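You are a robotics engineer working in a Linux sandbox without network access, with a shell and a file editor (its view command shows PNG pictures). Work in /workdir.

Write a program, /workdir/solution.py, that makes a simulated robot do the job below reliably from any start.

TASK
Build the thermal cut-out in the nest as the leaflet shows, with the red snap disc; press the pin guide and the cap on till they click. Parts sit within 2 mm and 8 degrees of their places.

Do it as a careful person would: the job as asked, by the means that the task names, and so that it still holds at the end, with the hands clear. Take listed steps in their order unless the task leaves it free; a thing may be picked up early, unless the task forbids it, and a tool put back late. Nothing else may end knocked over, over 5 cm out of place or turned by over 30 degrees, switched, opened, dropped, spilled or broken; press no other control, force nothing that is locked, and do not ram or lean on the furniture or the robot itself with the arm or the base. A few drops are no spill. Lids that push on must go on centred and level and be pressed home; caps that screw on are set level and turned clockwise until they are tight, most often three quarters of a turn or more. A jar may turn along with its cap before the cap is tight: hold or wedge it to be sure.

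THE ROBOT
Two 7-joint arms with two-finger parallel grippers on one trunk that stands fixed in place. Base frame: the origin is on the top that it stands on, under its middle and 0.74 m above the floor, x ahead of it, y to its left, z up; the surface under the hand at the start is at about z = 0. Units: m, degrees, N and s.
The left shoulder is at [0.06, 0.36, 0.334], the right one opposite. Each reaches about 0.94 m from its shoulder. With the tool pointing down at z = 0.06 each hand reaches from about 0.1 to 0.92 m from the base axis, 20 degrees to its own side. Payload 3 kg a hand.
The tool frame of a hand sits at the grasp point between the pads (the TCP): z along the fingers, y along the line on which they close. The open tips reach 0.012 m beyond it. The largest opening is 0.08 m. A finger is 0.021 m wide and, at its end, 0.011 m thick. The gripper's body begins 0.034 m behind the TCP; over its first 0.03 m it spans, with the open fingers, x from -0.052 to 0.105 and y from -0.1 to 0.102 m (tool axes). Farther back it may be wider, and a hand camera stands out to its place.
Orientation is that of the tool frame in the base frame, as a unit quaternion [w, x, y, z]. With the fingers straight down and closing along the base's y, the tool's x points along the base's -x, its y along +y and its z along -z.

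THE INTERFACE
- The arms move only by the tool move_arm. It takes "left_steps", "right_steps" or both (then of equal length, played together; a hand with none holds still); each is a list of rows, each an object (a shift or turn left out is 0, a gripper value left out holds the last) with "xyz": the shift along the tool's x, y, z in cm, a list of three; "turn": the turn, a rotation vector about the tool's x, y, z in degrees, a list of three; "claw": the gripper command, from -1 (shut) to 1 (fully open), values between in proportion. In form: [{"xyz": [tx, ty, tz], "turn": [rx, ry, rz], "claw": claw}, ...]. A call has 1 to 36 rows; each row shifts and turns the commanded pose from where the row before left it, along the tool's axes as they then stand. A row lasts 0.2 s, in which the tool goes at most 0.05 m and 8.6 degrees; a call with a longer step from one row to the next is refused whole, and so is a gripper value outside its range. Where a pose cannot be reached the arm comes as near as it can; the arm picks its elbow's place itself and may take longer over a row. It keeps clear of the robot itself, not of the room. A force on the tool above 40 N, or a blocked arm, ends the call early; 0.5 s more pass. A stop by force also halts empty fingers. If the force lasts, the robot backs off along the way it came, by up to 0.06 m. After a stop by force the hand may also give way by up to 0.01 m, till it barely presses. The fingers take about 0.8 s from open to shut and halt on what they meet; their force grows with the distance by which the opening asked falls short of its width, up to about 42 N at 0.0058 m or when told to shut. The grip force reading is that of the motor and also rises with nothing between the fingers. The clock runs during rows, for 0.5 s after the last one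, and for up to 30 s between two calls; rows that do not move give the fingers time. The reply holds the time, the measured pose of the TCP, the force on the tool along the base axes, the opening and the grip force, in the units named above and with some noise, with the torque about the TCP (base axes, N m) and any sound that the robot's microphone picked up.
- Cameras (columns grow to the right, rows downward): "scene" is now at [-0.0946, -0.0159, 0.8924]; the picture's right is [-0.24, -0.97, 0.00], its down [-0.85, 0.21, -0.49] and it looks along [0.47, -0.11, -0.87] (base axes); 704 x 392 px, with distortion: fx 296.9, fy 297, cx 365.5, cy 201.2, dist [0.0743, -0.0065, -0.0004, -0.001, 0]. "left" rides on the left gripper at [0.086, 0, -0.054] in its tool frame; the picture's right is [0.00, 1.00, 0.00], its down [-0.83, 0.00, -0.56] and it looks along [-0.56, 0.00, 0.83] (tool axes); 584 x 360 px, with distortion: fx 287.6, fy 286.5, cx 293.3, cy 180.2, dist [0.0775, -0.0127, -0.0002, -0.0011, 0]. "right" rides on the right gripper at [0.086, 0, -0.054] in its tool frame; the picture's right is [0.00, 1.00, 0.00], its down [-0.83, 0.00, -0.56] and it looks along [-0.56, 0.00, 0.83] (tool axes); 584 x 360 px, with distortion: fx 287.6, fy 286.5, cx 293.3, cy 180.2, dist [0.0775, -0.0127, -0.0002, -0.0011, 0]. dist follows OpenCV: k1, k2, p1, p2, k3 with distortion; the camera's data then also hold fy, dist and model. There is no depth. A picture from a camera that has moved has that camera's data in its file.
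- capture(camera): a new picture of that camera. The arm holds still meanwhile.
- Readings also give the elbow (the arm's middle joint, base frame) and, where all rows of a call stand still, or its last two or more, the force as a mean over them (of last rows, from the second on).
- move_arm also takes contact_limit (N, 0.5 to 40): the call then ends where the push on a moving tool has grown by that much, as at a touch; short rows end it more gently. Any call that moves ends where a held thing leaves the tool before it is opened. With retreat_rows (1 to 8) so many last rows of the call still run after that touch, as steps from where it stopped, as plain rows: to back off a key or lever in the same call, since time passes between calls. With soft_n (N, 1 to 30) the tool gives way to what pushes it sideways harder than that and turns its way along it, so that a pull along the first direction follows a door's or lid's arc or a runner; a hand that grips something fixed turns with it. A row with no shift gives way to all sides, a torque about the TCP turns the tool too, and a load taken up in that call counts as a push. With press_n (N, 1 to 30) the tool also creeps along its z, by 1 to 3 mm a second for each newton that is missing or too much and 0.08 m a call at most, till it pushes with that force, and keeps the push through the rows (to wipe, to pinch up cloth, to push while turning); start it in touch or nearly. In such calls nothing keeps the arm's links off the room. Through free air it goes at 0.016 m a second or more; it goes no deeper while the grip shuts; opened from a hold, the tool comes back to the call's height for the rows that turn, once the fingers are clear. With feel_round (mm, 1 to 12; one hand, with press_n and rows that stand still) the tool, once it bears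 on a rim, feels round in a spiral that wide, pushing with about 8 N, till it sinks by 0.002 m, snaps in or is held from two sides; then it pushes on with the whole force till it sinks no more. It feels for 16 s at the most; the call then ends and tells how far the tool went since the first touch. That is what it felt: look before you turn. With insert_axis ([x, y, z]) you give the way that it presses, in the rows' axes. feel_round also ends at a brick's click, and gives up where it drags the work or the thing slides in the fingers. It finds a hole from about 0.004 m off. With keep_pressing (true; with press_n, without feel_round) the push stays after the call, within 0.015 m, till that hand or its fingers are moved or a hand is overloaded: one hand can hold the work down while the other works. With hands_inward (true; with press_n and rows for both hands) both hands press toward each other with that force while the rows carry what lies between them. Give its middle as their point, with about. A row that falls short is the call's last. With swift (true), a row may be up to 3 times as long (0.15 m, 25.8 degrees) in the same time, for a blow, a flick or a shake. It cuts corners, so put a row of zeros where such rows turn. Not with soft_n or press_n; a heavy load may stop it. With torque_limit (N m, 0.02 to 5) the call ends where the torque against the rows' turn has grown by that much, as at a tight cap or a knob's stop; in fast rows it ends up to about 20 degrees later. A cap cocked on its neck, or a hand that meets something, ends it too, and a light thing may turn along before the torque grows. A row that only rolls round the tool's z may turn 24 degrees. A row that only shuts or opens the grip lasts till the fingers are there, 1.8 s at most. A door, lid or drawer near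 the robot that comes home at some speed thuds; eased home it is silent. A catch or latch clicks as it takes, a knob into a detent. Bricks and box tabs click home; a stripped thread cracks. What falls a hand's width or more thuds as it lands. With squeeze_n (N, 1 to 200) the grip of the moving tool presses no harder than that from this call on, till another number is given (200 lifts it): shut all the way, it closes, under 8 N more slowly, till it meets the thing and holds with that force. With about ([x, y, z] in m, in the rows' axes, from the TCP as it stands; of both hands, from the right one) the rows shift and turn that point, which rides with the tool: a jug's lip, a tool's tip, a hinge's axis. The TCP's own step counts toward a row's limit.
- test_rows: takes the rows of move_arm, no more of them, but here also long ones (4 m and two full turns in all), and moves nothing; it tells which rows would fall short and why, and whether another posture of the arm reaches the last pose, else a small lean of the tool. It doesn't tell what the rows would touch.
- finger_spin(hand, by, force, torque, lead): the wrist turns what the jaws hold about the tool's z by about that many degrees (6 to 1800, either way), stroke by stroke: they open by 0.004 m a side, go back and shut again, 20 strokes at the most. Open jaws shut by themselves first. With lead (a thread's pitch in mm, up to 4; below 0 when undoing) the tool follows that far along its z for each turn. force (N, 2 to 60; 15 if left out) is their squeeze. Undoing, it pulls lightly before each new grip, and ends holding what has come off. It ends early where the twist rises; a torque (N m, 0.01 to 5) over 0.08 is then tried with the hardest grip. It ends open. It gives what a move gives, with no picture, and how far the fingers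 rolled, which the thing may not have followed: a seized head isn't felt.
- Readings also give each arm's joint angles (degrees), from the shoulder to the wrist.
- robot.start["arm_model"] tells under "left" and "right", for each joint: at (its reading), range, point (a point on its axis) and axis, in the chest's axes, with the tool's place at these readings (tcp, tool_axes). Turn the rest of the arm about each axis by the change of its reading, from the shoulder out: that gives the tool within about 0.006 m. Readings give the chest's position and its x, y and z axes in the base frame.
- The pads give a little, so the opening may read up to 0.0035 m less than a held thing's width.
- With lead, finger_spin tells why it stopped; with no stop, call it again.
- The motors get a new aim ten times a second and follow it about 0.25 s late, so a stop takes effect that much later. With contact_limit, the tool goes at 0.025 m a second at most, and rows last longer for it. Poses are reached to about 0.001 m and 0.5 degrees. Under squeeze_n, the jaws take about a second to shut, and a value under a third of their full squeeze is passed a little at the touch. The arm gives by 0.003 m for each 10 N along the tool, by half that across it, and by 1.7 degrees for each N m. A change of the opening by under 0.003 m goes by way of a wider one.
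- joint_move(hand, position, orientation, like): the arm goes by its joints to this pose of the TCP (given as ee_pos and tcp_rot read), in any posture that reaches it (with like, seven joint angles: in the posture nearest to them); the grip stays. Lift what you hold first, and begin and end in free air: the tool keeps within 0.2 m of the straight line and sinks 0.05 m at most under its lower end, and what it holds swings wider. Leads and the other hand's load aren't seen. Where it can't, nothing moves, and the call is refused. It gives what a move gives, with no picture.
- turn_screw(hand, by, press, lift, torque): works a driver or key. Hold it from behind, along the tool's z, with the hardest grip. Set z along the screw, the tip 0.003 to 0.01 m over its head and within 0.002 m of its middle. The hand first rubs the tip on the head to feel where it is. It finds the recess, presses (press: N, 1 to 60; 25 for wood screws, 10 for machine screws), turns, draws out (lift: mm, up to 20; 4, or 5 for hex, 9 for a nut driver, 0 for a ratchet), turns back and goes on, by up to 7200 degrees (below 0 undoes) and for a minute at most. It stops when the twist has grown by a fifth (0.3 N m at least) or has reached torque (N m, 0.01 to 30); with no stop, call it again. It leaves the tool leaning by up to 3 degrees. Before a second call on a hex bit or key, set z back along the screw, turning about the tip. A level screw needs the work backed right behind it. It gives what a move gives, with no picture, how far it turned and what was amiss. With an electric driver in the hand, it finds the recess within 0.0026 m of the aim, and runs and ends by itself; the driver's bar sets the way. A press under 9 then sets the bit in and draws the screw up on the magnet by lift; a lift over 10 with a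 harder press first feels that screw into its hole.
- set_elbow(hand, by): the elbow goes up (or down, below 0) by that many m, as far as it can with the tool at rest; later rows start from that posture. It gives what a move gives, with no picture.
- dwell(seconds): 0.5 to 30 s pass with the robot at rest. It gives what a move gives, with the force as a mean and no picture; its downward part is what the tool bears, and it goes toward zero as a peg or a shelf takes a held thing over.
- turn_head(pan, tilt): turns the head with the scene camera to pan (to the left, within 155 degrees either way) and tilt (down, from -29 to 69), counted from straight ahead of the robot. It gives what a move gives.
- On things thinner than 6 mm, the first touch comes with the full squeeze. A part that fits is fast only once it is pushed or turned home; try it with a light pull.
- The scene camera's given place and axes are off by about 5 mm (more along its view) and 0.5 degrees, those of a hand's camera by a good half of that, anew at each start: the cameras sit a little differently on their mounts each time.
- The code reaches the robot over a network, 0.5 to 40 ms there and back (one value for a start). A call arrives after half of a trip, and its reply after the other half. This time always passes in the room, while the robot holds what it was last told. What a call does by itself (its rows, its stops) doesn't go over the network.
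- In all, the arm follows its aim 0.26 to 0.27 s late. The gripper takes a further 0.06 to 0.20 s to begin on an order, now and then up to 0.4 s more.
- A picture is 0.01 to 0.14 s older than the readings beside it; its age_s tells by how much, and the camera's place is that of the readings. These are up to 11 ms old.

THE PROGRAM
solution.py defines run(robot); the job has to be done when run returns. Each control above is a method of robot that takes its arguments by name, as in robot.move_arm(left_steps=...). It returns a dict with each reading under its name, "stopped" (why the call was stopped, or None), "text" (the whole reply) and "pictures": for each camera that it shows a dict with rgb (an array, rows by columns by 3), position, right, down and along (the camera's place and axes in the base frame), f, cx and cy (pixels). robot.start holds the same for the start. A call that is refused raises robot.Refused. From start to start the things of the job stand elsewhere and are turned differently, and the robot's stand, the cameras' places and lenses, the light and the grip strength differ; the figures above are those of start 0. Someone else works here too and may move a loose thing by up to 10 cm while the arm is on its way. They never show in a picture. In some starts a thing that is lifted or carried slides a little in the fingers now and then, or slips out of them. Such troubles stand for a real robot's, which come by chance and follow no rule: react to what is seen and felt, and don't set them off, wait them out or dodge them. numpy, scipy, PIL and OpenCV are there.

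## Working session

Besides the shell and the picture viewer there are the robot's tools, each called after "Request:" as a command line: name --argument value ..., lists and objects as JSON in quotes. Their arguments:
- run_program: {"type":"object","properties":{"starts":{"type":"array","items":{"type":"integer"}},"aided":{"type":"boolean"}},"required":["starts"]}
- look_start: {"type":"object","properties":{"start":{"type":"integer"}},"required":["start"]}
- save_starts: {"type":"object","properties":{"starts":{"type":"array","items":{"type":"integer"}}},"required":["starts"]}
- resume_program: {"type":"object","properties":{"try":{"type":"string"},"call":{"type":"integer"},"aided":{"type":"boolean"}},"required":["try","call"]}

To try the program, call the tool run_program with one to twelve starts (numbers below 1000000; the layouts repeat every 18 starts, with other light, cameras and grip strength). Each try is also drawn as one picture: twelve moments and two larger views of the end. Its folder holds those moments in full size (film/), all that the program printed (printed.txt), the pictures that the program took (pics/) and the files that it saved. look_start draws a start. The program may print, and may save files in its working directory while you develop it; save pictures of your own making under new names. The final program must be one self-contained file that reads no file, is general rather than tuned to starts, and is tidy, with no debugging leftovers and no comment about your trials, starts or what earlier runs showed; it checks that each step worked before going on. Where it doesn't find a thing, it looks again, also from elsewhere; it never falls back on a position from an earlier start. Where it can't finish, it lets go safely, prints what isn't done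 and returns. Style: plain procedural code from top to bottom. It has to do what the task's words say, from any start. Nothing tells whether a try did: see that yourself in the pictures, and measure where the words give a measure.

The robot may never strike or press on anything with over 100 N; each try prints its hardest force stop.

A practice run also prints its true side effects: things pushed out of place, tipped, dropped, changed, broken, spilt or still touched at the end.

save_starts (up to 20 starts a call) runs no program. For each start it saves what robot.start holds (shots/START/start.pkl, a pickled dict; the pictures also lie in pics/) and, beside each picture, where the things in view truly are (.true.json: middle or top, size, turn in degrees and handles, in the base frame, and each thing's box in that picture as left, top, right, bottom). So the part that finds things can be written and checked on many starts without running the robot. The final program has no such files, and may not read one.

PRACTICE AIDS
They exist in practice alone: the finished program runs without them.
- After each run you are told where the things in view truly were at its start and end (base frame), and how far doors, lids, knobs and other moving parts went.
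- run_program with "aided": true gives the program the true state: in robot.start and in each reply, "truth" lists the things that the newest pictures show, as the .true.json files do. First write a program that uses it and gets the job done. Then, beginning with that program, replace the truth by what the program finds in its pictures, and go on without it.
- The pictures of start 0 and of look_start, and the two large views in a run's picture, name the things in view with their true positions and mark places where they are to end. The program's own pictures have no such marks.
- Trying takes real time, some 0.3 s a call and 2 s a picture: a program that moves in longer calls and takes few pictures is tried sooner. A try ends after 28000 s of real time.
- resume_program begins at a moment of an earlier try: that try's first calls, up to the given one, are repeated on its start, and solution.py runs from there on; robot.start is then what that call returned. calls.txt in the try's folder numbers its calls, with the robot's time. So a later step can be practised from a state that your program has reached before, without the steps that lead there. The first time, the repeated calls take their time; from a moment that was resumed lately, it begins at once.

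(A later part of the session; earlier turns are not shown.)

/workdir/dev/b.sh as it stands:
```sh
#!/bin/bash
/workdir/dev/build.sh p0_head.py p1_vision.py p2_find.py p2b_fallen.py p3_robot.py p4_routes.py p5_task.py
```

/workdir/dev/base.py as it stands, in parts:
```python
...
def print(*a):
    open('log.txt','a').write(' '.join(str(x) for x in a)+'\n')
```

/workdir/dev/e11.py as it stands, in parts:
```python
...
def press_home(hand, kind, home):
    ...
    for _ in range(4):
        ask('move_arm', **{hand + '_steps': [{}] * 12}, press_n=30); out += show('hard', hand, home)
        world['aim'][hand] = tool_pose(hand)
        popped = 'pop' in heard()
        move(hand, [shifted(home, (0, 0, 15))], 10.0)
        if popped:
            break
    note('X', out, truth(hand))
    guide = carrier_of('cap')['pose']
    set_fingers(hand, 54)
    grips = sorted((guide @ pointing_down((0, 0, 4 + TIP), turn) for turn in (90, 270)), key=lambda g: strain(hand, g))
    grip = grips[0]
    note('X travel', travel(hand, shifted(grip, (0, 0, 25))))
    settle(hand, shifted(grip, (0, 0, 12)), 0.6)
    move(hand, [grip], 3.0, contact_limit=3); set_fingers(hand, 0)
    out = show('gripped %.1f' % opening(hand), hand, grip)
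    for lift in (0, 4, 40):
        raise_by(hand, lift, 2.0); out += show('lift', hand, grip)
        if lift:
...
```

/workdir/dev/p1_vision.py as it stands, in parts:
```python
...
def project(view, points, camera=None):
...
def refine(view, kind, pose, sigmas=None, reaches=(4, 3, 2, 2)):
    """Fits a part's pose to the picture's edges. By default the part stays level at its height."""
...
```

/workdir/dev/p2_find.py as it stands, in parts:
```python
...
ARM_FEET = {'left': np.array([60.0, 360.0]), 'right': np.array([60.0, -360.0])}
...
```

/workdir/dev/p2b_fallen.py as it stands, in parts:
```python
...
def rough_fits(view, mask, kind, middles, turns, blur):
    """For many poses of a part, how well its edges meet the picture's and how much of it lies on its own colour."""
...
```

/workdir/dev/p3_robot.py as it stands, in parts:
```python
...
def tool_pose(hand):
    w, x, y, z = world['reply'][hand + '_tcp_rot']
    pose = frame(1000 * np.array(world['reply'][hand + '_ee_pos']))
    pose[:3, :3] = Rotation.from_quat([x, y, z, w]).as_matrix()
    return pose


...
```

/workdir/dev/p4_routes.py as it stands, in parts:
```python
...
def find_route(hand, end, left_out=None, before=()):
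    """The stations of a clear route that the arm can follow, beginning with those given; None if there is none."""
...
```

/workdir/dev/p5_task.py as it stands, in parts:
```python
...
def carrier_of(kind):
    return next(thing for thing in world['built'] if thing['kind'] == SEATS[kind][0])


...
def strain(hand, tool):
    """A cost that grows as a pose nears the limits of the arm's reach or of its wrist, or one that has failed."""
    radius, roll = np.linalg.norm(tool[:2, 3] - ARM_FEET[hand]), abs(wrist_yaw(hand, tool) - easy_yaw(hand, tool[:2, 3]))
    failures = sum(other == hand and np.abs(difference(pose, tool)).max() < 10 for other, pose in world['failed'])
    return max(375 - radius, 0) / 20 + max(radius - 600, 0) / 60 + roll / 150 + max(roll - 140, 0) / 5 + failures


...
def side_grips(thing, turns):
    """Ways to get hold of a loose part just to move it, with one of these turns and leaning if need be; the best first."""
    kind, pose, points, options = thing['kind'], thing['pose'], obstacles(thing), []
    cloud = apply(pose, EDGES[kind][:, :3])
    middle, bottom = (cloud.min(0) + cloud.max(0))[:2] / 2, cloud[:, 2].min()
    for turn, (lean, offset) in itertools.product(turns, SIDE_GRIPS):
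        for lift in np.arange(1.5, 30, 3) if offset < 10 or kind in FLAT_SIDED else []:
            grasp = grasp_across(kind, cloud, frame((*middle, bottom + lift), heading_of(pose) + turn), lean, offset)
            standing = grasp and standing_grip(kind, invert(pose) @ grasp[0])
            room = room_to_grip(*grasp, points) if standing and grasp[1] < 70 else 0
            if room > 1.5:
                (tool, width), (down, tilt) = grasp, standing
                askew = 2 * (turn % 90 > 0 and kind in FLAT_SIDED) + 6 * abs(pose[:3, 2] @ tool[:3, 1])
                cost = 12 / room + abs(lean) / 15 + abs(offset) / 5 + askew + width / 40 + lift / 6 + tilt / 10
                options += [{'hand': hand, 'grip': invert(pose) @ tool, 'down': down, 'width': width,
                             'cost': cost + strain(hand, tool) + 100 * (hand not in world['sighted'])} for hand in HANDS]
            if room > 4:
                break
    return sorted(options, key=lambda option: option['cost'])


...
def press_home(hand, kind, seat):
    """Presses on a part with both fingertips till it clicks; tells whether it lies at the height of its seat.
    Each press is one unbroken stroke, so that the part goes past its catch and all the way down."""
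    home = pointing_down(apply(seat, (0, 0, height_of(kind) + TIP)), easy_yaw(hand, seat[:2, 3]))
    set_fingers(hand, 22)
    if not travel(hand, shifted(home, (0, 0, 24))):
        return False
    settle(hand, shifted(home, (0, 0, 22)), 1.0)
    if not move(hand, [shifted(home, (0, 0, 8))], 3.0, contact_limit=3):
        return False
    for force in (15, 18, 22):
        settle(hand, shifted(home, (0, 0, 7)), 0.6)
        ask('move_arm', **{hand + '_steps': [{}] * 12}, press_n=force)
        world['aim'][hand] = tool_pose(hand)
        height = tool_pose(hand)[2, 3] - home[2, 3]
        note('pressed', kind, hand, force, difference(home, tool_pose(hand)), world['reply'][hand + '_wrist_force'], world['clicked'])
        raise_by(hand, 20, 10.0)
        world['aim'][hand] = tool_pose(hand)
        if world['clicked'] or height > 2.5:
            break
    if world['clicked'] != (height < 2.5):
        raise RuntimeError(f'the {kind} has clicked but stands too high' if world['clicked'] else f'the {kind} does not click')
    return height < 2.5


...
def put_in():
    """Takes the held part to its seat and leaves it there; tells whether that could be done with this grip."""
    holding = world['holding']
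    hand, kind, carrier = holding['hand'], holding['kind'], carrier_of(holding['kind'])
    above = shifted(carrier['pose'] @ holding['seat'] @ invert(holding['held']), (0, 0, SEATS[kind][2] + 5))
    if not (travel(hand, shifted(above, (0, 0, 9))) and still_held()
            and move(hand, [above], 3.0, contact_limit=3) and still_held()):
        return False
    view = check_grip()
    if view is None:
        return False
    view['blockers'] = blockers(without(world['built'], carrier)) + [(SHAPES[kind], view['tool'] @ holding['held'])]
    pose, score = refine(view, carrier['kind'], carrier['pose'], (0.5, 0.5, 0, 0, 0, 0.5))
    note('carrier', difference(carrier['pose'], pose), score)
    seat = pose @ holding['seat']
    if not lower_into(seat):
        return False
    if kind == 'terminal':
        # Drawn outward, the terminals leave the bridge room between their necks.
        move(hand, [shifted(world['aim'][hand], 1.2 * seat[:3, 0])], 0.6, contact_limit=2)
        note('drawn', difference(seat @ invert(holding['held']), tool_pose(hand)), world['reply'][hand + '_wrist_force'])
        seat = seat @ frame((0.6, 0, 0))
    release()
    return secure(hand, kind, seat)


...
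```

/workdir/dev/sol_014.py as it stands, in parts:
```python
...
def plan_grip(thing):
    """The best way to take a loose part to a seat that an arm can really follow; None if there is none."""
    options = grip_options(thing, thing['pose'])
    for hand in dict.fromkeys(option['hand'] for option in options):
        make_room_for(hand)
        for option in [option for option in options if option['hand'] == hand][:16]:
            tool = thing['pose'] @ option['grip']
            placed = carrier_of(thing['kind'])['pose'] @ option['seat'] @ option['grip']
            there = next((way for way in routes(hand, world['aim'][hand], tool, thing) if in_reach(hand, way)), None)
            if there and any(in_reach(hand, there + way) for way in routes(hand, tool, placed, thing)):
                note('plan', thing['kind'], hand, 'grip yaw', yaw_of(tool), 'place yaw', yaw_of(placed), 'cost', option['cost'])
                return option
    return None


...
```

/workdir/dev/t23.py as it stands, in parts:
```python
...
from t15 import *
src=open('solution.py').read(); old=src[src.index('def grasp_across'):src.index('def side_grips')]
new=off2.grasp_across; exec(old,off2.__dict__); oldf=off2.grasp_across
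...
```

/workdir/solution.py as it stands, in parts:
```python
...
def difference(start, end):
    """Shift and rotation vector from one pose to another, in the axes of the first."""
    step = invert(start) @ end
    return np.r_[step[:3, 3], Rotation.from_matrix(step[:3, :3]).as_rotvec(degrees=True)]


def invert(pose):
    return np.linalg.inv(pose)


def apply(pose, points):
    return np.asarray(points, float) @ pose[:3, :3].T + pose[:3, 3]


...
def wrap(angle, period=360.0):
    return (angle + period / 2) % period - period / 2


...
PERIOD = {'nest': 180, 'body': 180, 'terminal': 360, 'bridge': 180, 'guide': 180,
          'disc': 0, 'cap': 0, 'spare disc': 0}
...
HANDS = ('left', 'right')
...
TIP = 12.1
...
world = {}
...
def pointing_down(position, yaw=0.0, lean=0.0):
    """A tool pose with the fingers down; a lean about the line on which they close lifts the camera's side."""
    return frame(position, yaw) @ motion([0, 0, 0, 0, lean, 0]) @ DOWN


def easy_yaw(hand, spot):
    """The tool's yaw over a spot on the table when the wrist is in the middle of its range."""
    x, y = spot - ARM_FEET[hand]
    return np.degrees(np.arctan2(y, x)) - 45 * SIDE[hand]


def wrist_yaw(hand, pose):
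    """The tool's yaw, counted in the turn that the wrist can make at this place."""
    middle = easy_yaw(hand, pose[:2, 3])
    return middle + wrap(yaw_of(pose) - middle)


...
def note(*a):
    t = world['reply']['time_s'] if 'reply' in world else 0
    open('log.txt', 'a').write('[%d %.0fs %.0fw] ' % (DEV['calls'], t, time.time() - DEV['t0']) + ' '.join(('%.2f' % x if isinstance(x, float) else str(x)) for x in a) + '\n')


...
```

```bash
cd /workdir; cat > dev/final.py <<'EOF'
"""Builds solution.py from the parts without the dev notes."""
import ast, re
parts = 'p0_head.py p1_vision.py p2_find.py p2b_fallen.py p3_robot.py p4_routes.py p5_task.py'.split()
src = ''.join(open('/workdir/dev/' + p).read() for p in parts)
drop = set()
for node in ast.walk(ast.parse(src)):
    if isinstance(node, ast.Expr) and isinstance(node.value, ast.Call) and getattr(node.value.func, 'id', '').startswith('note'):
        drop |= set(range(node.lineno, node.end_lineno + 1))
out = ''.join(l for i, l in enumerate(src.splitlines(True), 1) if i not in drop)
out = re.sub(r'\n{4,}', '\n\n\n', out)
out = re.sub(r'(?<!\n)\n\n(# -{20})', r'\n\n\n\1', out).rstrip() + '\n'
compile(out, 'solution.py', 'exec')
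open('/workdir/solution.py', 'w').write(out)
tree = ast.parse(out)
for f in [n for n in tree.body if isinstance(n, ast.FunctionDef)]:
    stored = {n.id for n in ast.walk(f) if isinstance(n, ast.Name) and isinstance(n.ctx, ast.Store)} | {a.arg for a in f.args.args}
    loaded = {n.id for n in ast.walk(f) if isinstance(n, ast.Name) and isinstance(n.ctx, ast.Load)}
    if stored - loaded - {'_'}:
        print('unused in', f.name, stored - loaded - {'_'})
loaded = {n.id for n in ast.walk(tree) if isinstance(n, ast.Name) and isinstance(n.ctx, ast.Load)}
tops = {n.name for n in tree.body if isinstance(n, ast.FunctionDef)} | {m.id for n in tree.body if isinstance(n, ast.Assign) for t in n.targets for m in ast.walk(t) if isinstance(m, ast.Name) and isinstance(m.ctx, ast.Store)}
print('unused top-level:', tops - loaded)
import builtins
stored = {n.id for n in ast.walk(tree) if isinstance(n, ast.Name) and isinstance(n.ctx, ast.Store)} | {a.arg for a in ast.walk(tree) if isinstance(a, ast.arg)} | tops | {n.name for n in ast.walk(tree) if isinstance(n, (ast.FunctionDef, ast.ExceptHandler))}
print('undefined:', loaded - stored - set(dir(builtins)) - {'np', 'cv2', 'itertools', 'Rotation'})
for i, l in enumerate(out.splitlines(), 1):
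    if len(l) > 120:
        print(i, len(l), l)
print(len(out.splitlines()), 'lines')
EOF
python3 dev/final.py; python3 -m pyflakes solution.py 2>&1 | head; python3 --version
```

```text
unused in put_in {'score'}
unused top-level: {'run'}
undefined: set()
261 143         if len(best) < keep and score > 0.7 * max(f[0] for f in found) and all(abs(wrap(yaw - other, PERIOD[kind])) > 20 for other, _ in best):
348 124     'terminal': [(-8.5, -3, 6), (-8.5, 0, 6), (-8.5, 3, 6), (-3, 0, 8), (4, -4, 12), (4, 4, 12), (10, -4, 12), (10, 4, 12)],
657 123         edge, colour = np.mean([rough_fits(view, mask, kind, middles, turns, blur) for view, mask in zip(views, masks)], 0)
817 123         clouds.append(apply(world['built'][0]['pose'], [(x, y, 4) for x in (-72, -63, 63, 72) for y in range(-12, 13, 4)]))
1023 122             return np.concatenate([((project(view, apply(pose, points), view['tool'] @ mount) - targets) * normals).sum(1)
1115 121     radius, roll = np.linalg.norm(tool[:2, 3] - ARM_FEET[hand]), abs(wrist_yaw(hand, tool) - easy_yaw(hand, tool[:2, 3]))
1134 123                 cost = 12 / room + strain(hand, pose @ grip) + strain(hand, placed) + (turn % 180 > 0) * bool(PERIOD[kind])
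1167 123     """Ways to get hold of a loose part just to move it, with one of these turns and leaning if need be; the best first."""
1181 121                              'cost': cost + strain(hand, tool) + 100 * (hand not in world['sighted'])} for hand in HANDS]
1221 121         if find_route(option['hand'], carrier_of(thing['kind'])['pose'] @ option['seat'] @ option['grip'], thing, there):
1468 127         raise RuntimeError(f'the {kind} has clicked but stands too high' if world['clicked'] else f'the {kind} does not click')
1497 126     grips = [(hand, carrier_of('cap')['pose'] @ pointing_down((0, 0, 4 + TIP), turn)) for hand in HANDS for turn in (90, 270)]
1654 lines
python3.13: No module named pyflakes
Python 3.13.15
```

```bash
cd /workdir/dev; mkdir -p bak050 && cp p*.py bak050/; cat > ed50.py <<'EOF'
def sub(f, a, b):
    s = open(f).read()
    assert s.count(a) == 1, (f, a, s.count(a))
    open(f, 'w').write(s.replace(a, b))

sub('p1_vision.py', """        if len(best) < keep and score > 0.7 * max(f[0] for f in found) and all(abs(wrap(yaw - other, PERIOD[kind])) > 20 for other, _ in best):
""", """        distinct = all(abs(wrap(yaw - other, PERIOD[kind])) > 20 for other, _ in best)
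        if distinct and len(best) < keep and score > 0.7 * max(f[0] for f in found):
""")
sub('p2_find.py', """    'terminal': [(-8.5, -3, 6), (-8.5, 0, 6), (-8.5, 3, 6), (-3, 0, 8), (4, -4, 12), (4, 4, 12), (10, -4, 12), (10, 4, 12)],
""", """    'terminal': [(-8.5, y, 6) for y in (-3, 0, 3)] + [(-3, 0, 8)] + [(x, y, 12) for x in (4, 10) for y in (-4, 4)],
""")
sub('p2b_fallen.py', """        edge, colour = np.mean([rough_fits(view, mask, kind, middles, turns, blur) for view, mask in zip(views, masks)], 0)
""", """        fits = [rough_fits(view, mask, kind, middles, turns, blur) for view, mask in zip(views, masks)]
        edge, colour = np.mean(fits, 0)
""")
sub('p4_routes.py', """        clouds.append(apply(world['built'][0]['pose'], [(x, y, 4) for x in (-72, -63, 63, 72) for y in range(-12, 13, 4)]))
""", """        lugs = [(x, y, 4) for x in (-72, -63, 63, 72) for y in range(-12, 13, 4)]
        clouds.append(apply(world['built'][0]['pose'], lugs))
""")
sub('p4_routes.py', """            return np.concatenate([((project(view, apply(pose, points), view['tool'] @ mount) - targets) * normals).sum(1)
                                   for view, (points, targets, normals, _, _) in zip(views, matches)])
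""", """            return np.vstack([(project(view, apply(pose, points), view['tool'] @ mount) - targets) * normals
                              for view, (points, targets, normals, _, _) in zip(views, matches)]).sum(1)
""")
sub('p5_task.py', """    radius, roll = np.linalg.norm(tool[:2, 3] - ARM_FEET[hand]), abs(wrist_yaw(hand, tool) - easy_yaw(hand, tool[:2, 3]))
""", """    radius = np.linalg.norm(tool[:2, 3] - ARM_FEET[hand])
    roll = abs(wrist_yaw(hand, tool) - easy_yaw(hand, tool[:2, 3]))
""")
sub('p5_task.py', """                cost = 12 / room + strain(hand, pose @ grip) + strain(hand, placed) + (turn % 180 > 0) * bool(PERIOD[kind])
""", """                crosswise = turn % 180 > 0 and PERIOD[kind] > 0
                cost = 12 / room + strain(hand, pose @ grip) + strain(hand, placed) + crosswise
""")
sub('p5_task.py', '''"""Ways to get hold of a loose part just to move it, with one of these turns and leaning if need be; the best first."""''',
    '''"""Ways to get hold of a loose part just to move it, with these turns and leaning if need be; the best first."""''')
sub('p5_task.py', """                options += [{'hand': hand, 'grip': invert(pose) @ tool, 'down': down, 'width': width,
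                             'cost': cost + strain(hand, tool) + 100 * (hand not in world['sighted'])} for hand in HANDS]
""", """                options += [{'hand': hand, 'grip': invert(pose) @ tool, 'down': down, 'width': width,
                             'cost': cost + strain(hand, tool) + 100 * (hand not in world['sighted'])}
                            for hand in HANDS]
""")
sub('p5_task.py', """        if find_route(option['hand'], carrier_of(thing['kind'])['pose'] @ option['seat'] @ option['grip'], thing, there):
""", """        placed = carrier_of(thing['kind'])['pose'] @ option['seat'] @ option['grip']
        if find_route(option['hand'], placed, thing, there):
""")
sub('p5_task.py', """    if world['clicked'] != (height < 2.5):
        raise RuntimeError(f'the {kind} has clicked but stands too high' if world['clicked'] else f'the {kind} does not click')
""", """    if world['clicked'] != (height < 2.5):
        fault = 'has clicked but stands too high' if world['clicked'] else 'does not click'
        raise RuntimeError(f'the {kind} {fault}')
""")
sub('p5_task.py', """    grips = [(hand, carrier_of('cap')['pose'] @ pointing_down((0, 0, 4 + TIP), turn)) for hand in HANDS for turn in (90, 270)]
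""", """    guide = carrier_of('cap')['pose']
    grips = [(hand, guide @ pointing_down((0, 0, 4 + TIP), turn)) for hand in HANDS for turn in (90, 270)]
""")
sub('p5_task.py', """    pose, score = refine(view, carrier['kind'], carrier['pose'], (0.5, 0.5, 0, 0, 0, 0.5))
    note('carrier', difference(carrier['pose'], pose), score)
    seat = pose @ holding['seat']
""", """    seat = refine(view, carrier['kind'], carrier['pose'], (0.5, 0.5, 0, 0, 0, 0.5))[0] @ holding['seat']
    note('carrier', difference(carrier['pose'] @ holding['seat'], seat))
""")
EOF
python3 ed50.py && cd .. && python3 dev/final.py && grep -n "note\|truth\|open(\|pickle\|DEV" solution.py; grep -n "#" solution.py | grep -v -- '-----' 
```

```text
unused top-level: {'run'}
undefined: set()
1662 lines
1261:    """Forgets how a part lies and notes where to search for it."""
1367:    If it is gone, spots along its way are noted for the search."""
95:# The turn after which a part looks the same again; 0 for a round one.
345:# Points on the upper faces where a part shows its own colour.
678:# What is known during a run: the robot, its last reply, the hands' aims and cameras, and the things on the table.
801:# The gripper's body, the box on its back, the camera and the wrist, as corners of boxes in the tool's frame.
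806:# The room that the fingers and what they hold need on a journey.
809:# Points on the axes of the arms' feet and of the mast, with the distance that a hand keeps from them.
951:# Tool places, yaws and leans from which the left hand surveys the table; the right one takes their mirror images.
952:# The later rounds are for things that the first doesn't show.
1073:# For each part: the fingertips' place on it, and the turns and widths at which it can be gripped.
1083:# Leans of the hand for getting at a part that is hemmed in, and how far off its middle the fingertips go.
1087:# For each part: the part that carries it, its seat on that one, and three heights over the seat: where it meets
1088:# its guides, where it may be let go, and where the hand aims. The cap is kept off its catch till it is pressed.
1485:        # The arm with the longer reach gives more, so its push overshoots less; a hard one springs the guide off.
1540:        # Drawn outward, the terminals leave the bridge room between their necks.
```

Request:
run_program --starts '[300,301,302,303,304,305,306,307,308,309,310,311]'

```text
start 300: the program ran to its end; ended at 648 s after 532 calls; force stops 0; side effects: none; picture: runs/050_start300/film.png
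truly, at the start (base frame, m): ceramic body middle [0.256, 0.208, 0.012], turned 7.0 degrees; terminal block middle [0.363, -0.066, 0.007], turned -169.0 degrees; terminal block middle [0.372, -0.232, 0.007], turned -167.0 degrees; contact bridge middle [0.25, -0.159, 0.007], turned 172.0 degrees; red snap disc middle [0.185, 0.014, 0.004], turned -177.0 degrees; pin guide middle [0.377, 0.102, 0.006], turned 100.0 degrees; sensing cap middle [0.509, -0.203, 0.006], turned 32.0 degrees; leaflet middle [0.607, 0.063, 0.133], turned -91.0 degrees; thumb nut middle [0.44, 0.36, 0.008], turned 90.0 degrees; blue snap disc middle [0.42, -0.08, 0.004], turned 90.0 degrees; thumb nut middle [0.38, 0.36, 0.008], turned 90.0 degrees; brass spacer middle [0.44, 0.43, 0.006], turned -90.0 degrees; cartridge heater middle [0.308, 0.358, 0.03], turned -90.0 degrees; brass spacer middle [0.38, 0.43, 0.006], turned -90.0 degrees; dial thermometer middle [0.308, 0.42, 0.041], turned -90.0 degrees; sample switch middle [0.252, 0.354, 0.022], turned -90.0 degrees
truly, at the end (base frame, m): ceramic body middle [0.3, -0.04, 0.028], turned -90.0 degrees; terminal block middle [0.3, -0.019, 0.029], turned 90.0 degrees; pin guide middle [0.3, -0.04, 0.04], turned 90.0 degrees; sensing cap middle [0.3, -0.04, 0.048], turned 62.0 degrees; dial thermometer middle [0.308, 0.42, 0.041], turned -90.0 degrees; cartridge heater middle [0.308, 0.358, 0.03], turned -90.0 degrees; cartridge heater middle [0.308, 0.482, 0.03], turned -90.0 degrees; brass spacer middle [0.38, 0.43, 0.006], turned -90.0 degrees; thumb nut middle [0.38, 0.36, 0.008], turned 90.0 degrees; sample switch middle [0.252, 0.398, 0.022], turned -90.0 degrees; ceramic stand-off middle [0.38, 0.495, 0.01], turned -90.0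 degrees; sample switch middle [0.252, 0.354, 0.022], turned -90.0 degrees; brass spacer middle [0.44, 0.43, 0.006], turned -90.0 degrees; thumb nut middle [0.44, 0.36, 0.008], turned 90.0 degrees; ceramic stand-off middle [0.44, 0.495, 0.01], turned -90.0 degrees; finger guard middle [0.44, 0.67, 0.036], turned -90.0 degrees
The cut-out is built.

start 301: the program ran to its end; ended at 973 s after 666 calls; force stops 0; side effects: none; picture: runs/050_start301/film.png
truly, at the start (base frame, m): ceramic body middle [0.116, 0.17, 0.012], turned 133.0 degrees; contact bridge middle [0.431, -0.15, 0.007], turned 54.0 degrees; red snap disc middle [0.175, -0.123, 0.004], turned 86.0 degrees; pin guide middle [0.435, 0.077, 0.006], turned 75.0 degrees; sensing cap middle [0.419, -0.004, 0.006], turned -96.0 degrees; leaflet middle [0.625, 0.055, 0.133], turned -88.0 degrees; thumb nut middle [0.44, 0.36, 0.008], turned 90.0 degrees; blue snap disc middle [0.42, -0.08, 0.004], turned 90.0 degrees
truly, at the end (base frame, m): ceramic body middle [0.301, -0.039, 0.028], turned 90.0 degrees; terminal block middle [0.301, -0.018, 0.029], turned 90.0 degrees; terminal block middle [0.301, -0.061, 0.029], turned -90.0 degrees; contact bridge middle [0.3, -0.04, 0.035], turned 90.0 degrees; red snap disc middle [0.175, -0.123, 0.004], turned 86.0 degrees; pin guide middle [0.408, -0.015, 0.016], turned -140.0 degrees; sensing cap middle [0.421, -0.003, 0.006], turned -96.0 degrees; dial thermometer middle [0.308, 0.42, 0.041], turned -90.0 degrees; cartridge heater middle [0.308, 0.482, 0.03], turned -90.0 degrees; cartridge heater middle [0.308, 0.358, 0.03], turned -90.0 degrees; brass spacer middle [0.38, 0.43, 0.006], turned -90.0 degrees; thumb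 nut middle [0.38, 0.36, 0.008], turned 90.0 degrees; sample switch middle [0.252, 0.442, 0.022], turned -90.0 degrees; sample switch middle [0.252, 0.398, 0.022], turned -90.0 degrees; ceramic stand-off middle [0.38, 0.495, 0.01], turned -90.0 degrees; sample switch middle [0.252, 0.486, 0.022], turned -90.0 degrees
The body has slipped from the fingers.
The guide has slipped from the fingers.
Not done: no guide was found within reach. Still to be fitted: guide, disc, cap.

start 302: the program ran to its end; ended at 624 s after 517 calls; force stops 0; side effects: none; picture: runs/050_start302/film.png
truly, at the start (base frame, m): ceramic body middle [0.311, 0.241, 0.012], turned 0.0 degrees; terminal block middle [0.19, -0.02, 0.007], turned 121.0 degrees; terminal block middle [0.13, -0.052, 0.007], turned -14.0 degrees; contact bridge middle [0.339, -0.047, 0.007], turned 7.0 degrees; red snap disc middle [0.43, -0.038, 0.004], turned 82.0 degrees; pin guide middle [0.122, 0.061, 0.006], turned -151.0 degrees; sensing cap middle [0.205, -0.131, 0.006], turned -173.0 degrees; leaflet middle [0.583, 0.122, 0.133], turned -90.0 degrees; thumb nut middle [0.39, 0.46, 0.008], turned 90.0 degrees; thumb nut middle [0.33, 0.46, 0.008], turned 90.0 degrees; brass spacer middle [0.39, 0.53, 0.006], turned -90.0 degrees; cartridge heater middle [0.258, 0.458, 0.03], turned -90.0 degrees; dial thermometer middle [0.258, 0.52, 0.041], turned -90.0 degrees; brass spacer middle [0.33, 0.53, 0.006], turned -90.0 degrees; blue snap disc middle [0.37, 0.02, 0.004], turned 90.0 degrees; ceramic stand-off middle [0.39, 0.595, 0.01], turned -90.0 degrees
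truly, at the end (base frame, m): ceramic body middle [0.25, 0.06, 0.028], turned -90.0 degrees; terminal block middle [0.251, 0.081, 0.029], turned 90.0 degrees; red snap disc middle [0.251, 0.06, 0.046], turned 172.0 degrees; pin guide middle [0.25, 0.06, 0.04], turned 90.0 degrees; sensing cap middle [0.25, 0.06, 0.048], turned -144.0 degrees; dial thermometer middle [0.258, 0.52, 0.041], turned -90.0 degrees; thumb nut middle [0.39, 0.46, 0.008], turned 90.0 degrees; thumb nut middle [0.33, 0.46, 0.008], turned 90.0 degrees; brass spacer middle [0.39, 0.53, 0.006], turned -90.0 degrees; brass spacer middle [0.33, 0.53, 0.006], turned -90.0 degrees; cartridge heater middle [0.258, 0.582, 0.03], turned -90.0 degrees; ceramic stand-off middle [0.39, 0.595, 0.01], turned -90.0 degrees; ceramic stand-off middle [0.33, 0.595, 0.01], turned -90.0 degrees
The body has slipped from the fingers.
The body has slipped from the fingers.
The cut-out is built.

start 303: the program ran to its end; ended at 425 s after 362 calls; force stops 0; side effects: none; picture: runs/050_start303/film.png
truly, at the start (base frame, m): ceramic body middle [0.282, 0.283, 0.012], turned -37.0 degrees; terminal block middle [0.279, -0.012, 0.007], turned 152.0 degrees; terminal block middle [0.217, -0.05, 0.007], turned -36.0 degrees; contact bridge middle [0.47, -0.025, 0.007], turned -6.0 degrees; red snap disc middle [0.195, 0.099, 0.004], turned -111.0 degrees; pin guide middle [0.479, 0.082, 0.006], turned -179.0 degrees; sensing cap middle [0.415, -0.172, 0.006], turned -42.0 degrees; thumb nut middle [0.44, 0.51, 0.008], turned 90.0 degrees; leaflet middle [0.626, 0.049, 0.133], turned -92.0 degrees; thumb nut middle [0.38, 0.51, 0.008], turned 90.0 degrees; cartridge heater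 middle [0.308, 0.508, 0.03], turned -90.0 degrees; brass spacer middle [0.44, 0.58, 0.006], turned -90.0 degrees; dial thermometer middle [0.308, 0.57, 0.041], turned -90.0 degrees; ceramic stand-off middle [0.44, 0.645, 0.01], turned -90.0 degrees; blue snap disc middle [0.42, 0.07, 0.004], turned 90.0 degrees; ceramic stand-off middle [0.38, 0.645, 0.01], turned -90.0 degrees
truly, at the end (base frame, m): ceramic body middle [0.3, 0.11, 0.028], turned -90.0 degrees; terminal block middle [0.3, 0.132, 0.029], turned 90.0 degrees; terminal block middle [0.3, 0.089, 0.029], turned -90.0 degrees; contact bridge middle [0.299, 0.11, 0.035], turned 90.0 degrees; red snap disc middle [0.299, 0.11, 0.046], turned -141.0 degrees; pin guide middle [0.3, 0.11, 0.04], turned -90.0 degrees; sensing cap middle [0.3, 0.11, 0.048], turned 17.0 degrees; dial thermometer middle [0.308, 0.57, 0.041], turned -90.0 degrees; cartridge heater middle [0.308, 0.508, 0.03], turned -90.0 degrees; thumb nut middle [0.38, 0.51, 0.008], turned 90.0 degrees; thumb nut middle [0.44, 0.51, 0.008], turned 90.0 degrees; cartridge heater middle [0.308, 0.632, 0.03], turned -90.0 degrees; ceramic stand-off middle [0.38, 0.645, 0.01], turned -90.0 degrees; ceramic stand-off middle [0.44, 0.645, 0.01], turned -90.0 degrees
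The cut-out is built.

start 304: the program ran to its end; ended at 569 s after 568 calls; force stops 0; side effects: none; picture: runs/050_start304/film.png
truly, at the start (base frame, m): ceramic body middle [0.361, 0.033, 0.012], turned -138.0 degrees; terminal block middle [0.089, 0.108, 0.007], turned 57.0 degrees; terminal block middle [0.312, -0.081, 0.007], turned 38.0 degrees; contact bridge middle [0.196, 0.306, 0.007], turned 142.0 degrees; red snap disc middle [0.335, 0.239, 0.004], turned 180.0 degrees; pin guide middle [0.16, 0.152, 0.006], turned 94.0 degrees; sensing cap middle [0.193, -0.024, 0.006], turned 95.0 degrees; leaflet middle [0.541, 0.157, 0.133], turned -94.0 degrees; thumb nut middle [0.39, 0.56, 0.008], turned 90.0 degrees; thumb nut middle [0.33, 0.56, 0.008], turned 90.0 degrees; brass spacer middle [0.39, 0.63, 0.006], turned -90.0 degrees; blue snap disc middle [0.37, 0.12, 0.004], turned 90.0 degrees; dial thermometer middle [0.258, 0.62, 0.041], turned -90.0 degrees; brass spacer middle [0.33, 0.63, 0.006], turned -90.0 degrees; ceramic stand-off middle [0.39, 0.695, 0.01], turned -90.0 degrees; ceramic stand-off middle [0.33, 0.695, 0.01], turned -90.0 degrees
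truly, at the end (base frame, m): ceramic body middle [0.25, 0.16, 0.028], turned -90.0 degrees; terminal block middle [0.25, 0.139, 0.029], turned -90.0 degrees; terminal block middle [0.25, 0.182, 0.029], turned 90.0 degrees; contact bridge middle [0.25, 0.161, 0.035], turned 90.0 degrees; red snap disc middle [0.249, 0.16, 0.046], turned -150.0 degrees; pin guide middle [0.25, 0.16, 0.04], turned 90.0 degrees; sensing cap middle [0.25, 0.16, 0.048], turned 95.0 degrees; cartridge heater middle [0.258, 0.558, 0.03], turned -90.0 degrees; dial thermometer middle [0.258, 0.62, 0.041], turned -90.0 degrees; thumb nut middle [0.39, 0.56, 0.008], turned 90.0 degrees; thumb nut middle [0.33, 0.56, 0.008], turned 90.0 degrees; brass spacer middle [0.39, 0.63, 0.006], turned -90.0 degrees; brass spacer middle [0.33, 0.63, 0.006], turned -90.0 degrees; leaflet middle [0.541, 0.157, 0.133], turned -94.0 degrees; cartridge heater middle [0.258, 0.682, 0.03], turned -90.0 degrees; ceramic stand-off middle [0.39, 0.695, 0.01], turned -90.0 degrees
The cut-out is built.

start 305: the program ran to its end; ended at 598 s after 490 calls; force stops 0; side effects: none; picture: runs/050_start305/film.png
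truly, at the start (base frame, m): ceramic body middle [0.422, 0.126, 0.012], turned -84.0 degrees; terminal block middle [0.162, -0.121, 0.007], turned 52.0 degrees; terminal block middle [0.217, 0.121, 0.007], turned -15.0 degrees; contact bridge middle [0.192, 0.179, 0.007], turned 5.0 degrees; red snap disc middle [0.19, -0.012, 0.004], turned -174.0 degrees; pin guide middle [0.286, -0.067, 0.006], turned -36.0 degrees; sensing cap middle [0.439, -0.141, 0.006], turned -135.0 degrees; leaflet middle [0.59, 0.143, 0.133], turned -98.0 degrees; blue snap disc middle [0.42, 0.02, 0.004], turned 90.0 degrees; thumb nut middle [0.44, 0.46, 0.008], turned 90.0 degrees; thumb nut middle [0.38, 0.46, 0.008], turned 90.0 degrees; cartridge heater middle [0.308, 0.458, 0.03], turned -90.0 degrees; dial thermometer middle [0.308, 0.52, 0.041], turned -90.0 degrees; brass spacer middle [0.44, 0.53, 0.006], turned -90.0 degrees; sample switch middle [0.252, 0.454, 0.022], turned -90.0 degrees; brass spacer middle [0.38, 0.53, 0.006], turned -90.0 degrees
truly, at the end (base frame, m): ceramic body middle [0.3, 0.061, 0.028], turned -90.0 degrees; terminal block middle [0.301, 0.083, 0.029], turned 90.0 degrees; terminal block middle [0.301, 0.039, 0.029], turned -90.0 degrees; red snap disc middle [0.3, 0.06, 0.046], turned -173.0 degrees; pin guide middle [0.3, 0.061, 0.04], turned -90.0 degrees; sensing cap middle [0.3, 0.061, 0.048], turned -105.0 degrees; dial thermometer middle [0.308, 0.52, 0.041], turned -90.0 degrees; cartridge heater middle [0.308, 0.458, 0.03], turned -90.0 degrees; thumb nut middle [0.38, 0.46, 0.008], turned 90.0 degrees; thumb nut middle [0.44, 0.46, 0.008], turned 90.0 degrees; cartridge heater middle [0.308, 0.582, 0.03], turned -90.0 degrees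; brass spacer middle [0.38, 0.53, 0.006], turned -90.0 degrees; brass spacer middle [0.44, 0.53, 0.006], turned -90.0 degrees; ceramic stand-off middle [0.38, 0.595, 0.01], turned -90.0 degrees; ceramic stand-off middle [0.44, 0.595, 0.01], turned -90.0 degrees; leaflet middle [0.59, 0.143, 0.133], turned -98.0 degrees
The body has slipped from the fingers.
The cut-out is built.

start 306: the program ran to its end; ended at 562 s after 498 calls; force stops 0; side effects: none; picture: runs/050_start306/film.png
truly, at the start (base frame, m): ceramic body middle [0.28, 0.079, 0.012], turned -107.0 degrees; terminal block middle [0.367, -0.186, 0.007], turned 148.0 degrees; terminal block middle [0.184, -0.17, 0.007], turned -118.0 degrees; contact bridge middle [0.222, -0.082, 0.007], turned -82.0 degrees; red snap disc middle [0.43, -0.005, 0.004], turned 122.0 degrees; pin guide middle [0.431, -0.342, 0.006], turned 84.0 degrees; sensing cap middle [0.448, -0.07, 0.006], turned 169.0 degrees; leaflet middle [0.622, -0.176, 0.133], turned -88.0 degrees; thumb nut middle [0.44, 0.26, 0.008], turned 90.0 degrees; blue snap disc middle [0.42, -0.18, 0.004], turned 90.0 degrees; thumb nut middle [0.38, 0.26, 0.008], turned 90.0 degrees; brass spacer middle [0.44, 0.33, 0.006], turned -90.0 degrees; dial thermometer middle [0.308, 0.32, 0.041], turned -90.0 degrees; cartridge heater middle [0.308, 0.258, 0.03], turned -90.0 degrees; brass spacer middle [0.38, 0.33, 0.006], turned -90.0 degrees; ceramic stand-off middle [0.44, 0.395, 0.01], turned -90.0 degrees
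truly, at the end (base frame, m): ceramic body middle [0.301, -0.14, 0.028], turned -90.0 degrees; terminal block middle [0.301, -0.118, 0.029], turned 90.0 degrees; terminal block middle [0.301, -0.162, 0.029], turned -90.0 degrees; pin guide middle [0.301, -0.14, 0.04], turned 90.0 degrees; sensing cap middle [0.301, -0.14, 0.048], turned 80.0 degrees; dial thermometer middle [0.308, 0.32, 0.041], turned -90.0 degrees; cartridge heater middle [0.308, 0.382, 0.03], turned -90.0 degrees; ceramic stand-off middle [0.38, 0.395, 0.01], turned -90.0 degrees; sample switch middle [0.252, 0.386, 0.022], turned -90.0 degrees; ceramic stand-off middle [0.44, 0.395, 0.01], turned -90.0 degrees; sample switch middle [0.252, 0.342, 0.022], turned -90.0 degrees; finger guard middle [0.44, 0.57, 0.036], turned -90.0 degrees; brass spacer middle [0.38, 0.33, 0.006], turned -90.0 degrees; cartridge heater middle [0.308, 0.258, 0.03], turned -90.0 degrees; brass spacer middle [0.44, 0.33, 0.006], turned -90.0 degrees; sample switch middle [0.252, 0.298, 0.022], turned -90.0 degrees
The cut-out is built.

start 307: the program ran to its end; ended at 628 s after 685 calls; force stops 0; side effects: none; picture: runs/050_start307/film.png
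truly, at the start (base frame, m): ceramic body middle [0.163, 0.058, 0.012], turned 32.0 degrees; terminal block middle [0.19, -0.29, 0.007], turned 15.0 degrees; terminal block middle [0.354, -0.091, 0.007], turned 28.0 degrees; contact bridge middle [0.035, -0.132, 0.007], turned 171.0 degrees; red snap disc middle [0.262, 0.148, 0.004], turned -115.0 degrees; pin guide middle [0.352, 0.097, 0.006], turned 46.0 degrees; sensing cap middle [0.268, -0.107, 0.006], turned -77.0 degrees; leaflet middle [0.549, 0.001, 0.133], turned -94.0 degrees; thumb nut middle [0.39, 0.41, 0.008], turned 90.0 degrees; thumb nut middle [0.33, 0.41, 0.008], turned 90.0 degrees; brass spacer middle [0.39, 0.48, 0.006], turned -90.0 degrees; blue snap disc middle [0.37, -0.03, 0.004], turned 90.0 degrees; dial thermometer middle [0.258, 0.47, 0.041], turned -90.0 degrees; cartridge heater middle [0.258, 0.408, 0.03], turned -90.0 degrees; brass spacer middle [0.33, 0.48, 0.006], turned -90.0 degrees; ceramic stand-off middle [0.39, 0.545, 0.01], turned -90.0 degrees
truly, at the end (base frame, m): ceramic body middle [0.25, 0.011, 0.028], turned 90.0 degrees; terminal block middle [0.25, -0.011, 0.029], turned -90.0 degrees; terminal block middle [0.25, 0.032, 0.029], turned 90.0 degrees; red snap disc middle [0.25, 0.01, 0.046], turned -115.0 degrees; pin guide middle [0.25, 0.011, 0.04], turned 90.0 degrees; sensing cap middle [0.25, 0.011, 0.048], turned -78.0 degrees; dial thermometer middle [0.258, 0.47, 0.041], turned -90.0 degrees; cartridge heater middle [0.258, 0.408, 0.03], turned -90.0 degrees; thumb nut middle [0.39, 0.41, 0.008], turned 90.0 degrees; thumb nut middle [0.33, 0.41, 0.008], turned 90.0 degrees; brass spacer middle [0.39, 0.48, 0.006], turned -90.0 degrees; brass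 spacer middle [0.33, 0.48, 0.006], turned -90.0 degrees; cartridge heater middle [0.258, 0.532, 0.03], turned -90.0 degrees; ceramic stand-off middle [0.39, 0.545, 0.01], turned -90.0 degrees; ceramic stand-off middle [0.33, 0.545, 0.01], turned -90.0 degrees; finger guard middle [0.39, 0.72, 0.036], turned -90.0 degrees
The cut-out is built.

start 308: the program ran to its end; ended at 403 s after 348 calls; force stops 0; side effects: none; picture: runs/050_start308/film.png
truly, at the start (base frame, m): ceramic body middle [0.164, 0.045, 0.012], turned 0.0 degrees; terminal block middle [0.348, -0.129, 0.007], turned 21.0 degrees; terminal block middle [0.419, -0.055, 0.007], turned -55.0 degrees; red snap disc middle [0.346, 0.174, 0.004], turned 21.0 degrees; pin guide middle [0.178, 0.127, 0.006], turned -85.0 degrees; sensing cap middle [0.415, -0.167, 0.006], turned -8.0 degrees; leaflet middle [0.62, 0.094, 0.133], turned -91.0 degrees; thumb nut middle [0.44, 0.46, 0.008], turned 90.0 degrees; blue snap disc middle [0.42, 0.02, 0.004], turned 90.0 degrees; thumb nut middle [0.38, 0.46, 0.008], turned 90.0 degrees; brass spacer middle [0.44, 0.53, 0.006], turned -90.0 degrees; cartridge heater middle [0.308, 0.458, 0.03], turned -90.0 degrees; brass spacer middle [0.38, 0.53, 0.006], turned -90.0 degrees
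truly, at the end (base frame, m): ceramic body middle [0.3, 0.06, 0.028], turned -90.0 degrees; terminal block middle [0.301, 0.082, 0.029], turned 90.0 degrees; terminal block middle [0.3, 0.038, 0.029], turned -90.0 degrees; pin guide middle [0.3, 0.06, 0.04], turned -90.0 degrees; sensing cap middle [0.3, 0.06, 0.048], turned 22.0 degrees; dial thermometer middle [0.308, 0.52, 0.041], turned -90.0 degrees; cartridge heater middle [0.308, 0.458, 0.03], turned -90.0 degrees; thumb nut middle [0.38, 0.46, 0.008], turned 90.0 degrees; thumb nut middle [0.44, 0.46, 0.008], turned 90.0 degrees; cartridge heater middle [0.308, 0.582, 0.03], turned -90.0 degrees; brass spacer middle [0.38, 0.53, 0.006], turned -90.0 degrees; brass spacer middle [0.44, 0.53, 0.006], turned -90.0 degrees; ceramic stand-off middle [0.38, 0.595, 0.01], turned -90.0 degrees; sample switch middle [0.252, 0.586, 0.022], turned -90.0 degrees; ceramic stand-off middle [0.44, 0.595, 0.01], turned -90.0 degrees
The cut-out is built.

start 309: the program ran to its end; ended at 500 s after 407 calls; force stops 0; side effects: none; picture: runs/050_start309/film.png
truly, at the start (base frame, m): ceramic body middle [0.273, 0.215, 0.012], turned 73.0 degrees; terminal block middle [0.259, -0.253, 0.007], turned 21.0 degrees; terminal block middle [0.356, -0.186, 0.007], turned -3.0 degrees; contact bridge middle [0.139, 0.024, 0.007], turned 7.0 degrees; red snap disc middle [0.204, 0.058, 0.004], turned -144.0 degrees; pin guide middle [0.241, -0.028, 0.006], turned 133.0 degrees; sensing cap middle [0.376, -0.073, 0.006], turned 37.0 degrees; leaflet middle [0.589, 0.025, 0.133], turned -91.0 degrees; blue snap disc middle [0.42, 0.02, 0.004], turned 90.0 degrees; thumb nut middle [0.44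, 0.46, 0.008], turned 90.0 degrees; thumb nut middle [0.38, 0.46, 0.008], turned 90.0 degrees; brass spacer middle [0.44, 0.53, 0.006], turned -90.0 degrees; cartridge heater middle [0.308, 0.458, 0.03], turned -90.0 degrees; dial thermometer middle [0.308, 0.52, 0.041], turned -90.0 degrees; brass spacer middle [0.38, 0.53, 0.006], turned -90.0 degrees
truly, at the end (base frame, m): ceramic body middle [0.301, 0.06, 0.028], turned 90.0 degrees; terminal block middle [0.301, 0.082, 0.029], turned 90.0 degrees; red snap disc middle [0.3, 0.06, 0.046], turned -174.0 degrees; pin guide middle [0.301, 0.06, 0.04], turned 90.0 degrees; sensing cap middle [0.301, 0.06, 0.048], turned 39.0 degrees; dial thermometer middle [0.308, 0.52, 0.041], turned -90.0 degrees; cartridge heater middle [0.308, 0.458, 0.03], turned -90.0 degrees; thumb nut middle [0.38, 0.46, 0.008], turned 90.0 degrees; thumb nut middle [0.44, 0.46, 0.008], turned 90.0 degrees; cartridge heater middle [0.308, 0.582, 0.03], turned -90.0 degrees; brass spacer middle [0.38, 0.53, 0.006], turned -90.0 degrees; brass spacer middle [0.44, 0.53, 0.006], turned -90.0 degrees; ceramic stand-off middle [0.38, 0.595, 0.01], turned -90.0 degrees; ceramic stand-off middle [0.44, 0.595, 0.01], turned -90.0 degrees
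The cut-out is built.

start 310: the program ran to its end; ended at 593 s after 496 calls; force stops 0; side effects: none; picture: runs/050_start310/film.png
truly, at the start (base frame, m): ceramic body middle [0.182, 0.261, 0.012], turned -23.0 degrees; terminal block middle [0.43, 0.05, 0.007], turned 126.0 degrees; terminal block middle [0.231, -0.231, 0.007], turned -28.0 degrees; contact bridge middle [0.164, -0.192, 0.007], turned 74.0 degrees; red snap disc middle [0.227, -0.17, 0.004], turned -132.0 degrees; pin guide middle [0.155, -0.078, 0.006], turned 148.0 degrees; sensing cap middle [0.366, -0.122, 0.006], turned -152.0 degrees; leaflet middle [0.572, -0.008, 0.133], turned -93.0 degrees; blue snap disc middle [0.37, -0.03, 0.004], turned 90.0 degrees; thumb nut middle [0.39, 0.41, 0.008], turned 90.0 degrees; thumb nut middle [0.33, 0.41, 0.008], turned 90.0 degrees; cartridge heater middle [0.258, 0.408, 0.03], turned -90.0 degrees
truly, at the end (base frame, m): ceramic body middle [0.25, 0.011, 0.028], turned -90.0 degrees; terminal block middle [0.25, 0.033, 0.029], turned 90.0 degrees; terminal block middle [0.251, -0.011, 0.029], turned -90.0 degrees; red snap disc middle [0.251, 0.011, 0.046], turned -3.0 degrees; pin guide middle [0.25, 0.011, 0.04], turned -90.0 degrees; sensing cap middle [0.25, 0.011, 0.048], turned 179.0 degrees; dial thermometer middle [0.258, 0.47, 0.041], turned -90.0 degrees; thumb nut middle [0.39, 0.41, 0.008], turned 90.0 degrees; thumb nut middle [0.33, 0.41, 0.008], turned 90.0 degrees; brass spacer middle [0.39, 0.48, 0.006], turned -90.0 degrees; brass spacer middle [0.33, 0.48, 0.006], turned -90.0 degrees; cartridge heater middle [0.258, 0.532, 0.03], turned -90.0 degrees; ceramic stand-off middle [0.39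, 0.545, 0.01], turned -90.0 degrees; ceramic stand-off middle [0.33, 0.545, 0.01], turned -90.0 degrees; finger guard middle [0.39, 0.72, 0.036], turned -90.0 degrees
The disc has slipped from the fingers.
The cut-out is built.

start 311: the program ran to its end; ended at 701 s after 563 calls; force stops 0; side effects: none; picture: runs/050_start311/film.png
truly, at the start (base frame, m): ceramic body middle [0.284, 0.243, 0.012], turned 154.0 degrees; terminal block middle [0.317, -0.06, 0.007], turned 34.0 degrees; terminal block middle [0.383, -0.166, 0.007], turned 153.0 degrees; contact bridge middle [0.267, 0.125, 0.007], turned -108.0 degrees; red snap disc middle [0.181, 0.059, 0.004], turned -180.0 degrees; pin guide middle [0.104, -0.055, 0.006], turned 17.0 degrees; sensing cap middle [0.268, -0.131, 0.006], turned -44.0 degrees; leaflet middle [0.555, 0.083, 0.133], turned -88.0 degrees; thumb nut middle [0.39, 0.41, 0.008], turned 90.0 degrees; brass spacer middle [0.39, 0.48, 0.006], turned -90.0 degrees; thumb nut middle [0.33, 0.41, 0.008], turned 90.0 degrees; blue snap disc middle [0.37, -0.03, 0.004], turned 90.0 degrees
truly, at the end (base frame, m): ceramic body middle [0.25, 0.011, 0.028], turned 90.0 degrees; terminal block middle [0.25, 0.033, 0.029], turned 90.0 degrees; red snap disc middle [0.25, 0.011, 0.046], turned 121.0 degrees; pin guide middle [0.25, 0.011, 0.04], turned 90.0 degrees; sensing cap middle [0.25, 0.011, 0.048], turned -44.0 degrees; dial thermometer middle [0.258, 0.47, 0.041], turned -90.0 degrees; cartridge heater middle [0.258, 0.408, 0.03], turned -90.0 degrees; thumb nut middle [0.33, 0.41, 0.008], turned 90.0 degrees; thumb nut middle [0.39, 0.41, 0.008], turned 90.0 degrees; brass spacer middle [0.33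, 0.48, 0.006], turned -90.0 degrees; brass spacer middle [0.39, 0.48, 0.006], turned -90.0 degrees; cartridge heater middle [0.258, 0.532, 0.03], turned -90.0 degrees; ceramic stand-off middle [0.33, 0.545, 0.01], turned -90.0 degrees; ceramic stand-off middle [0.39, 0.545, 0.01], turned -90.0 degrees; finger guard middle [0.39, 0.72, 0.036], turned -90.0 degrees
The body has slipped from the fingers.
The terminal has slipped from the fingers.
The guide has slipped from the fingers.
The cut-out is built.
```

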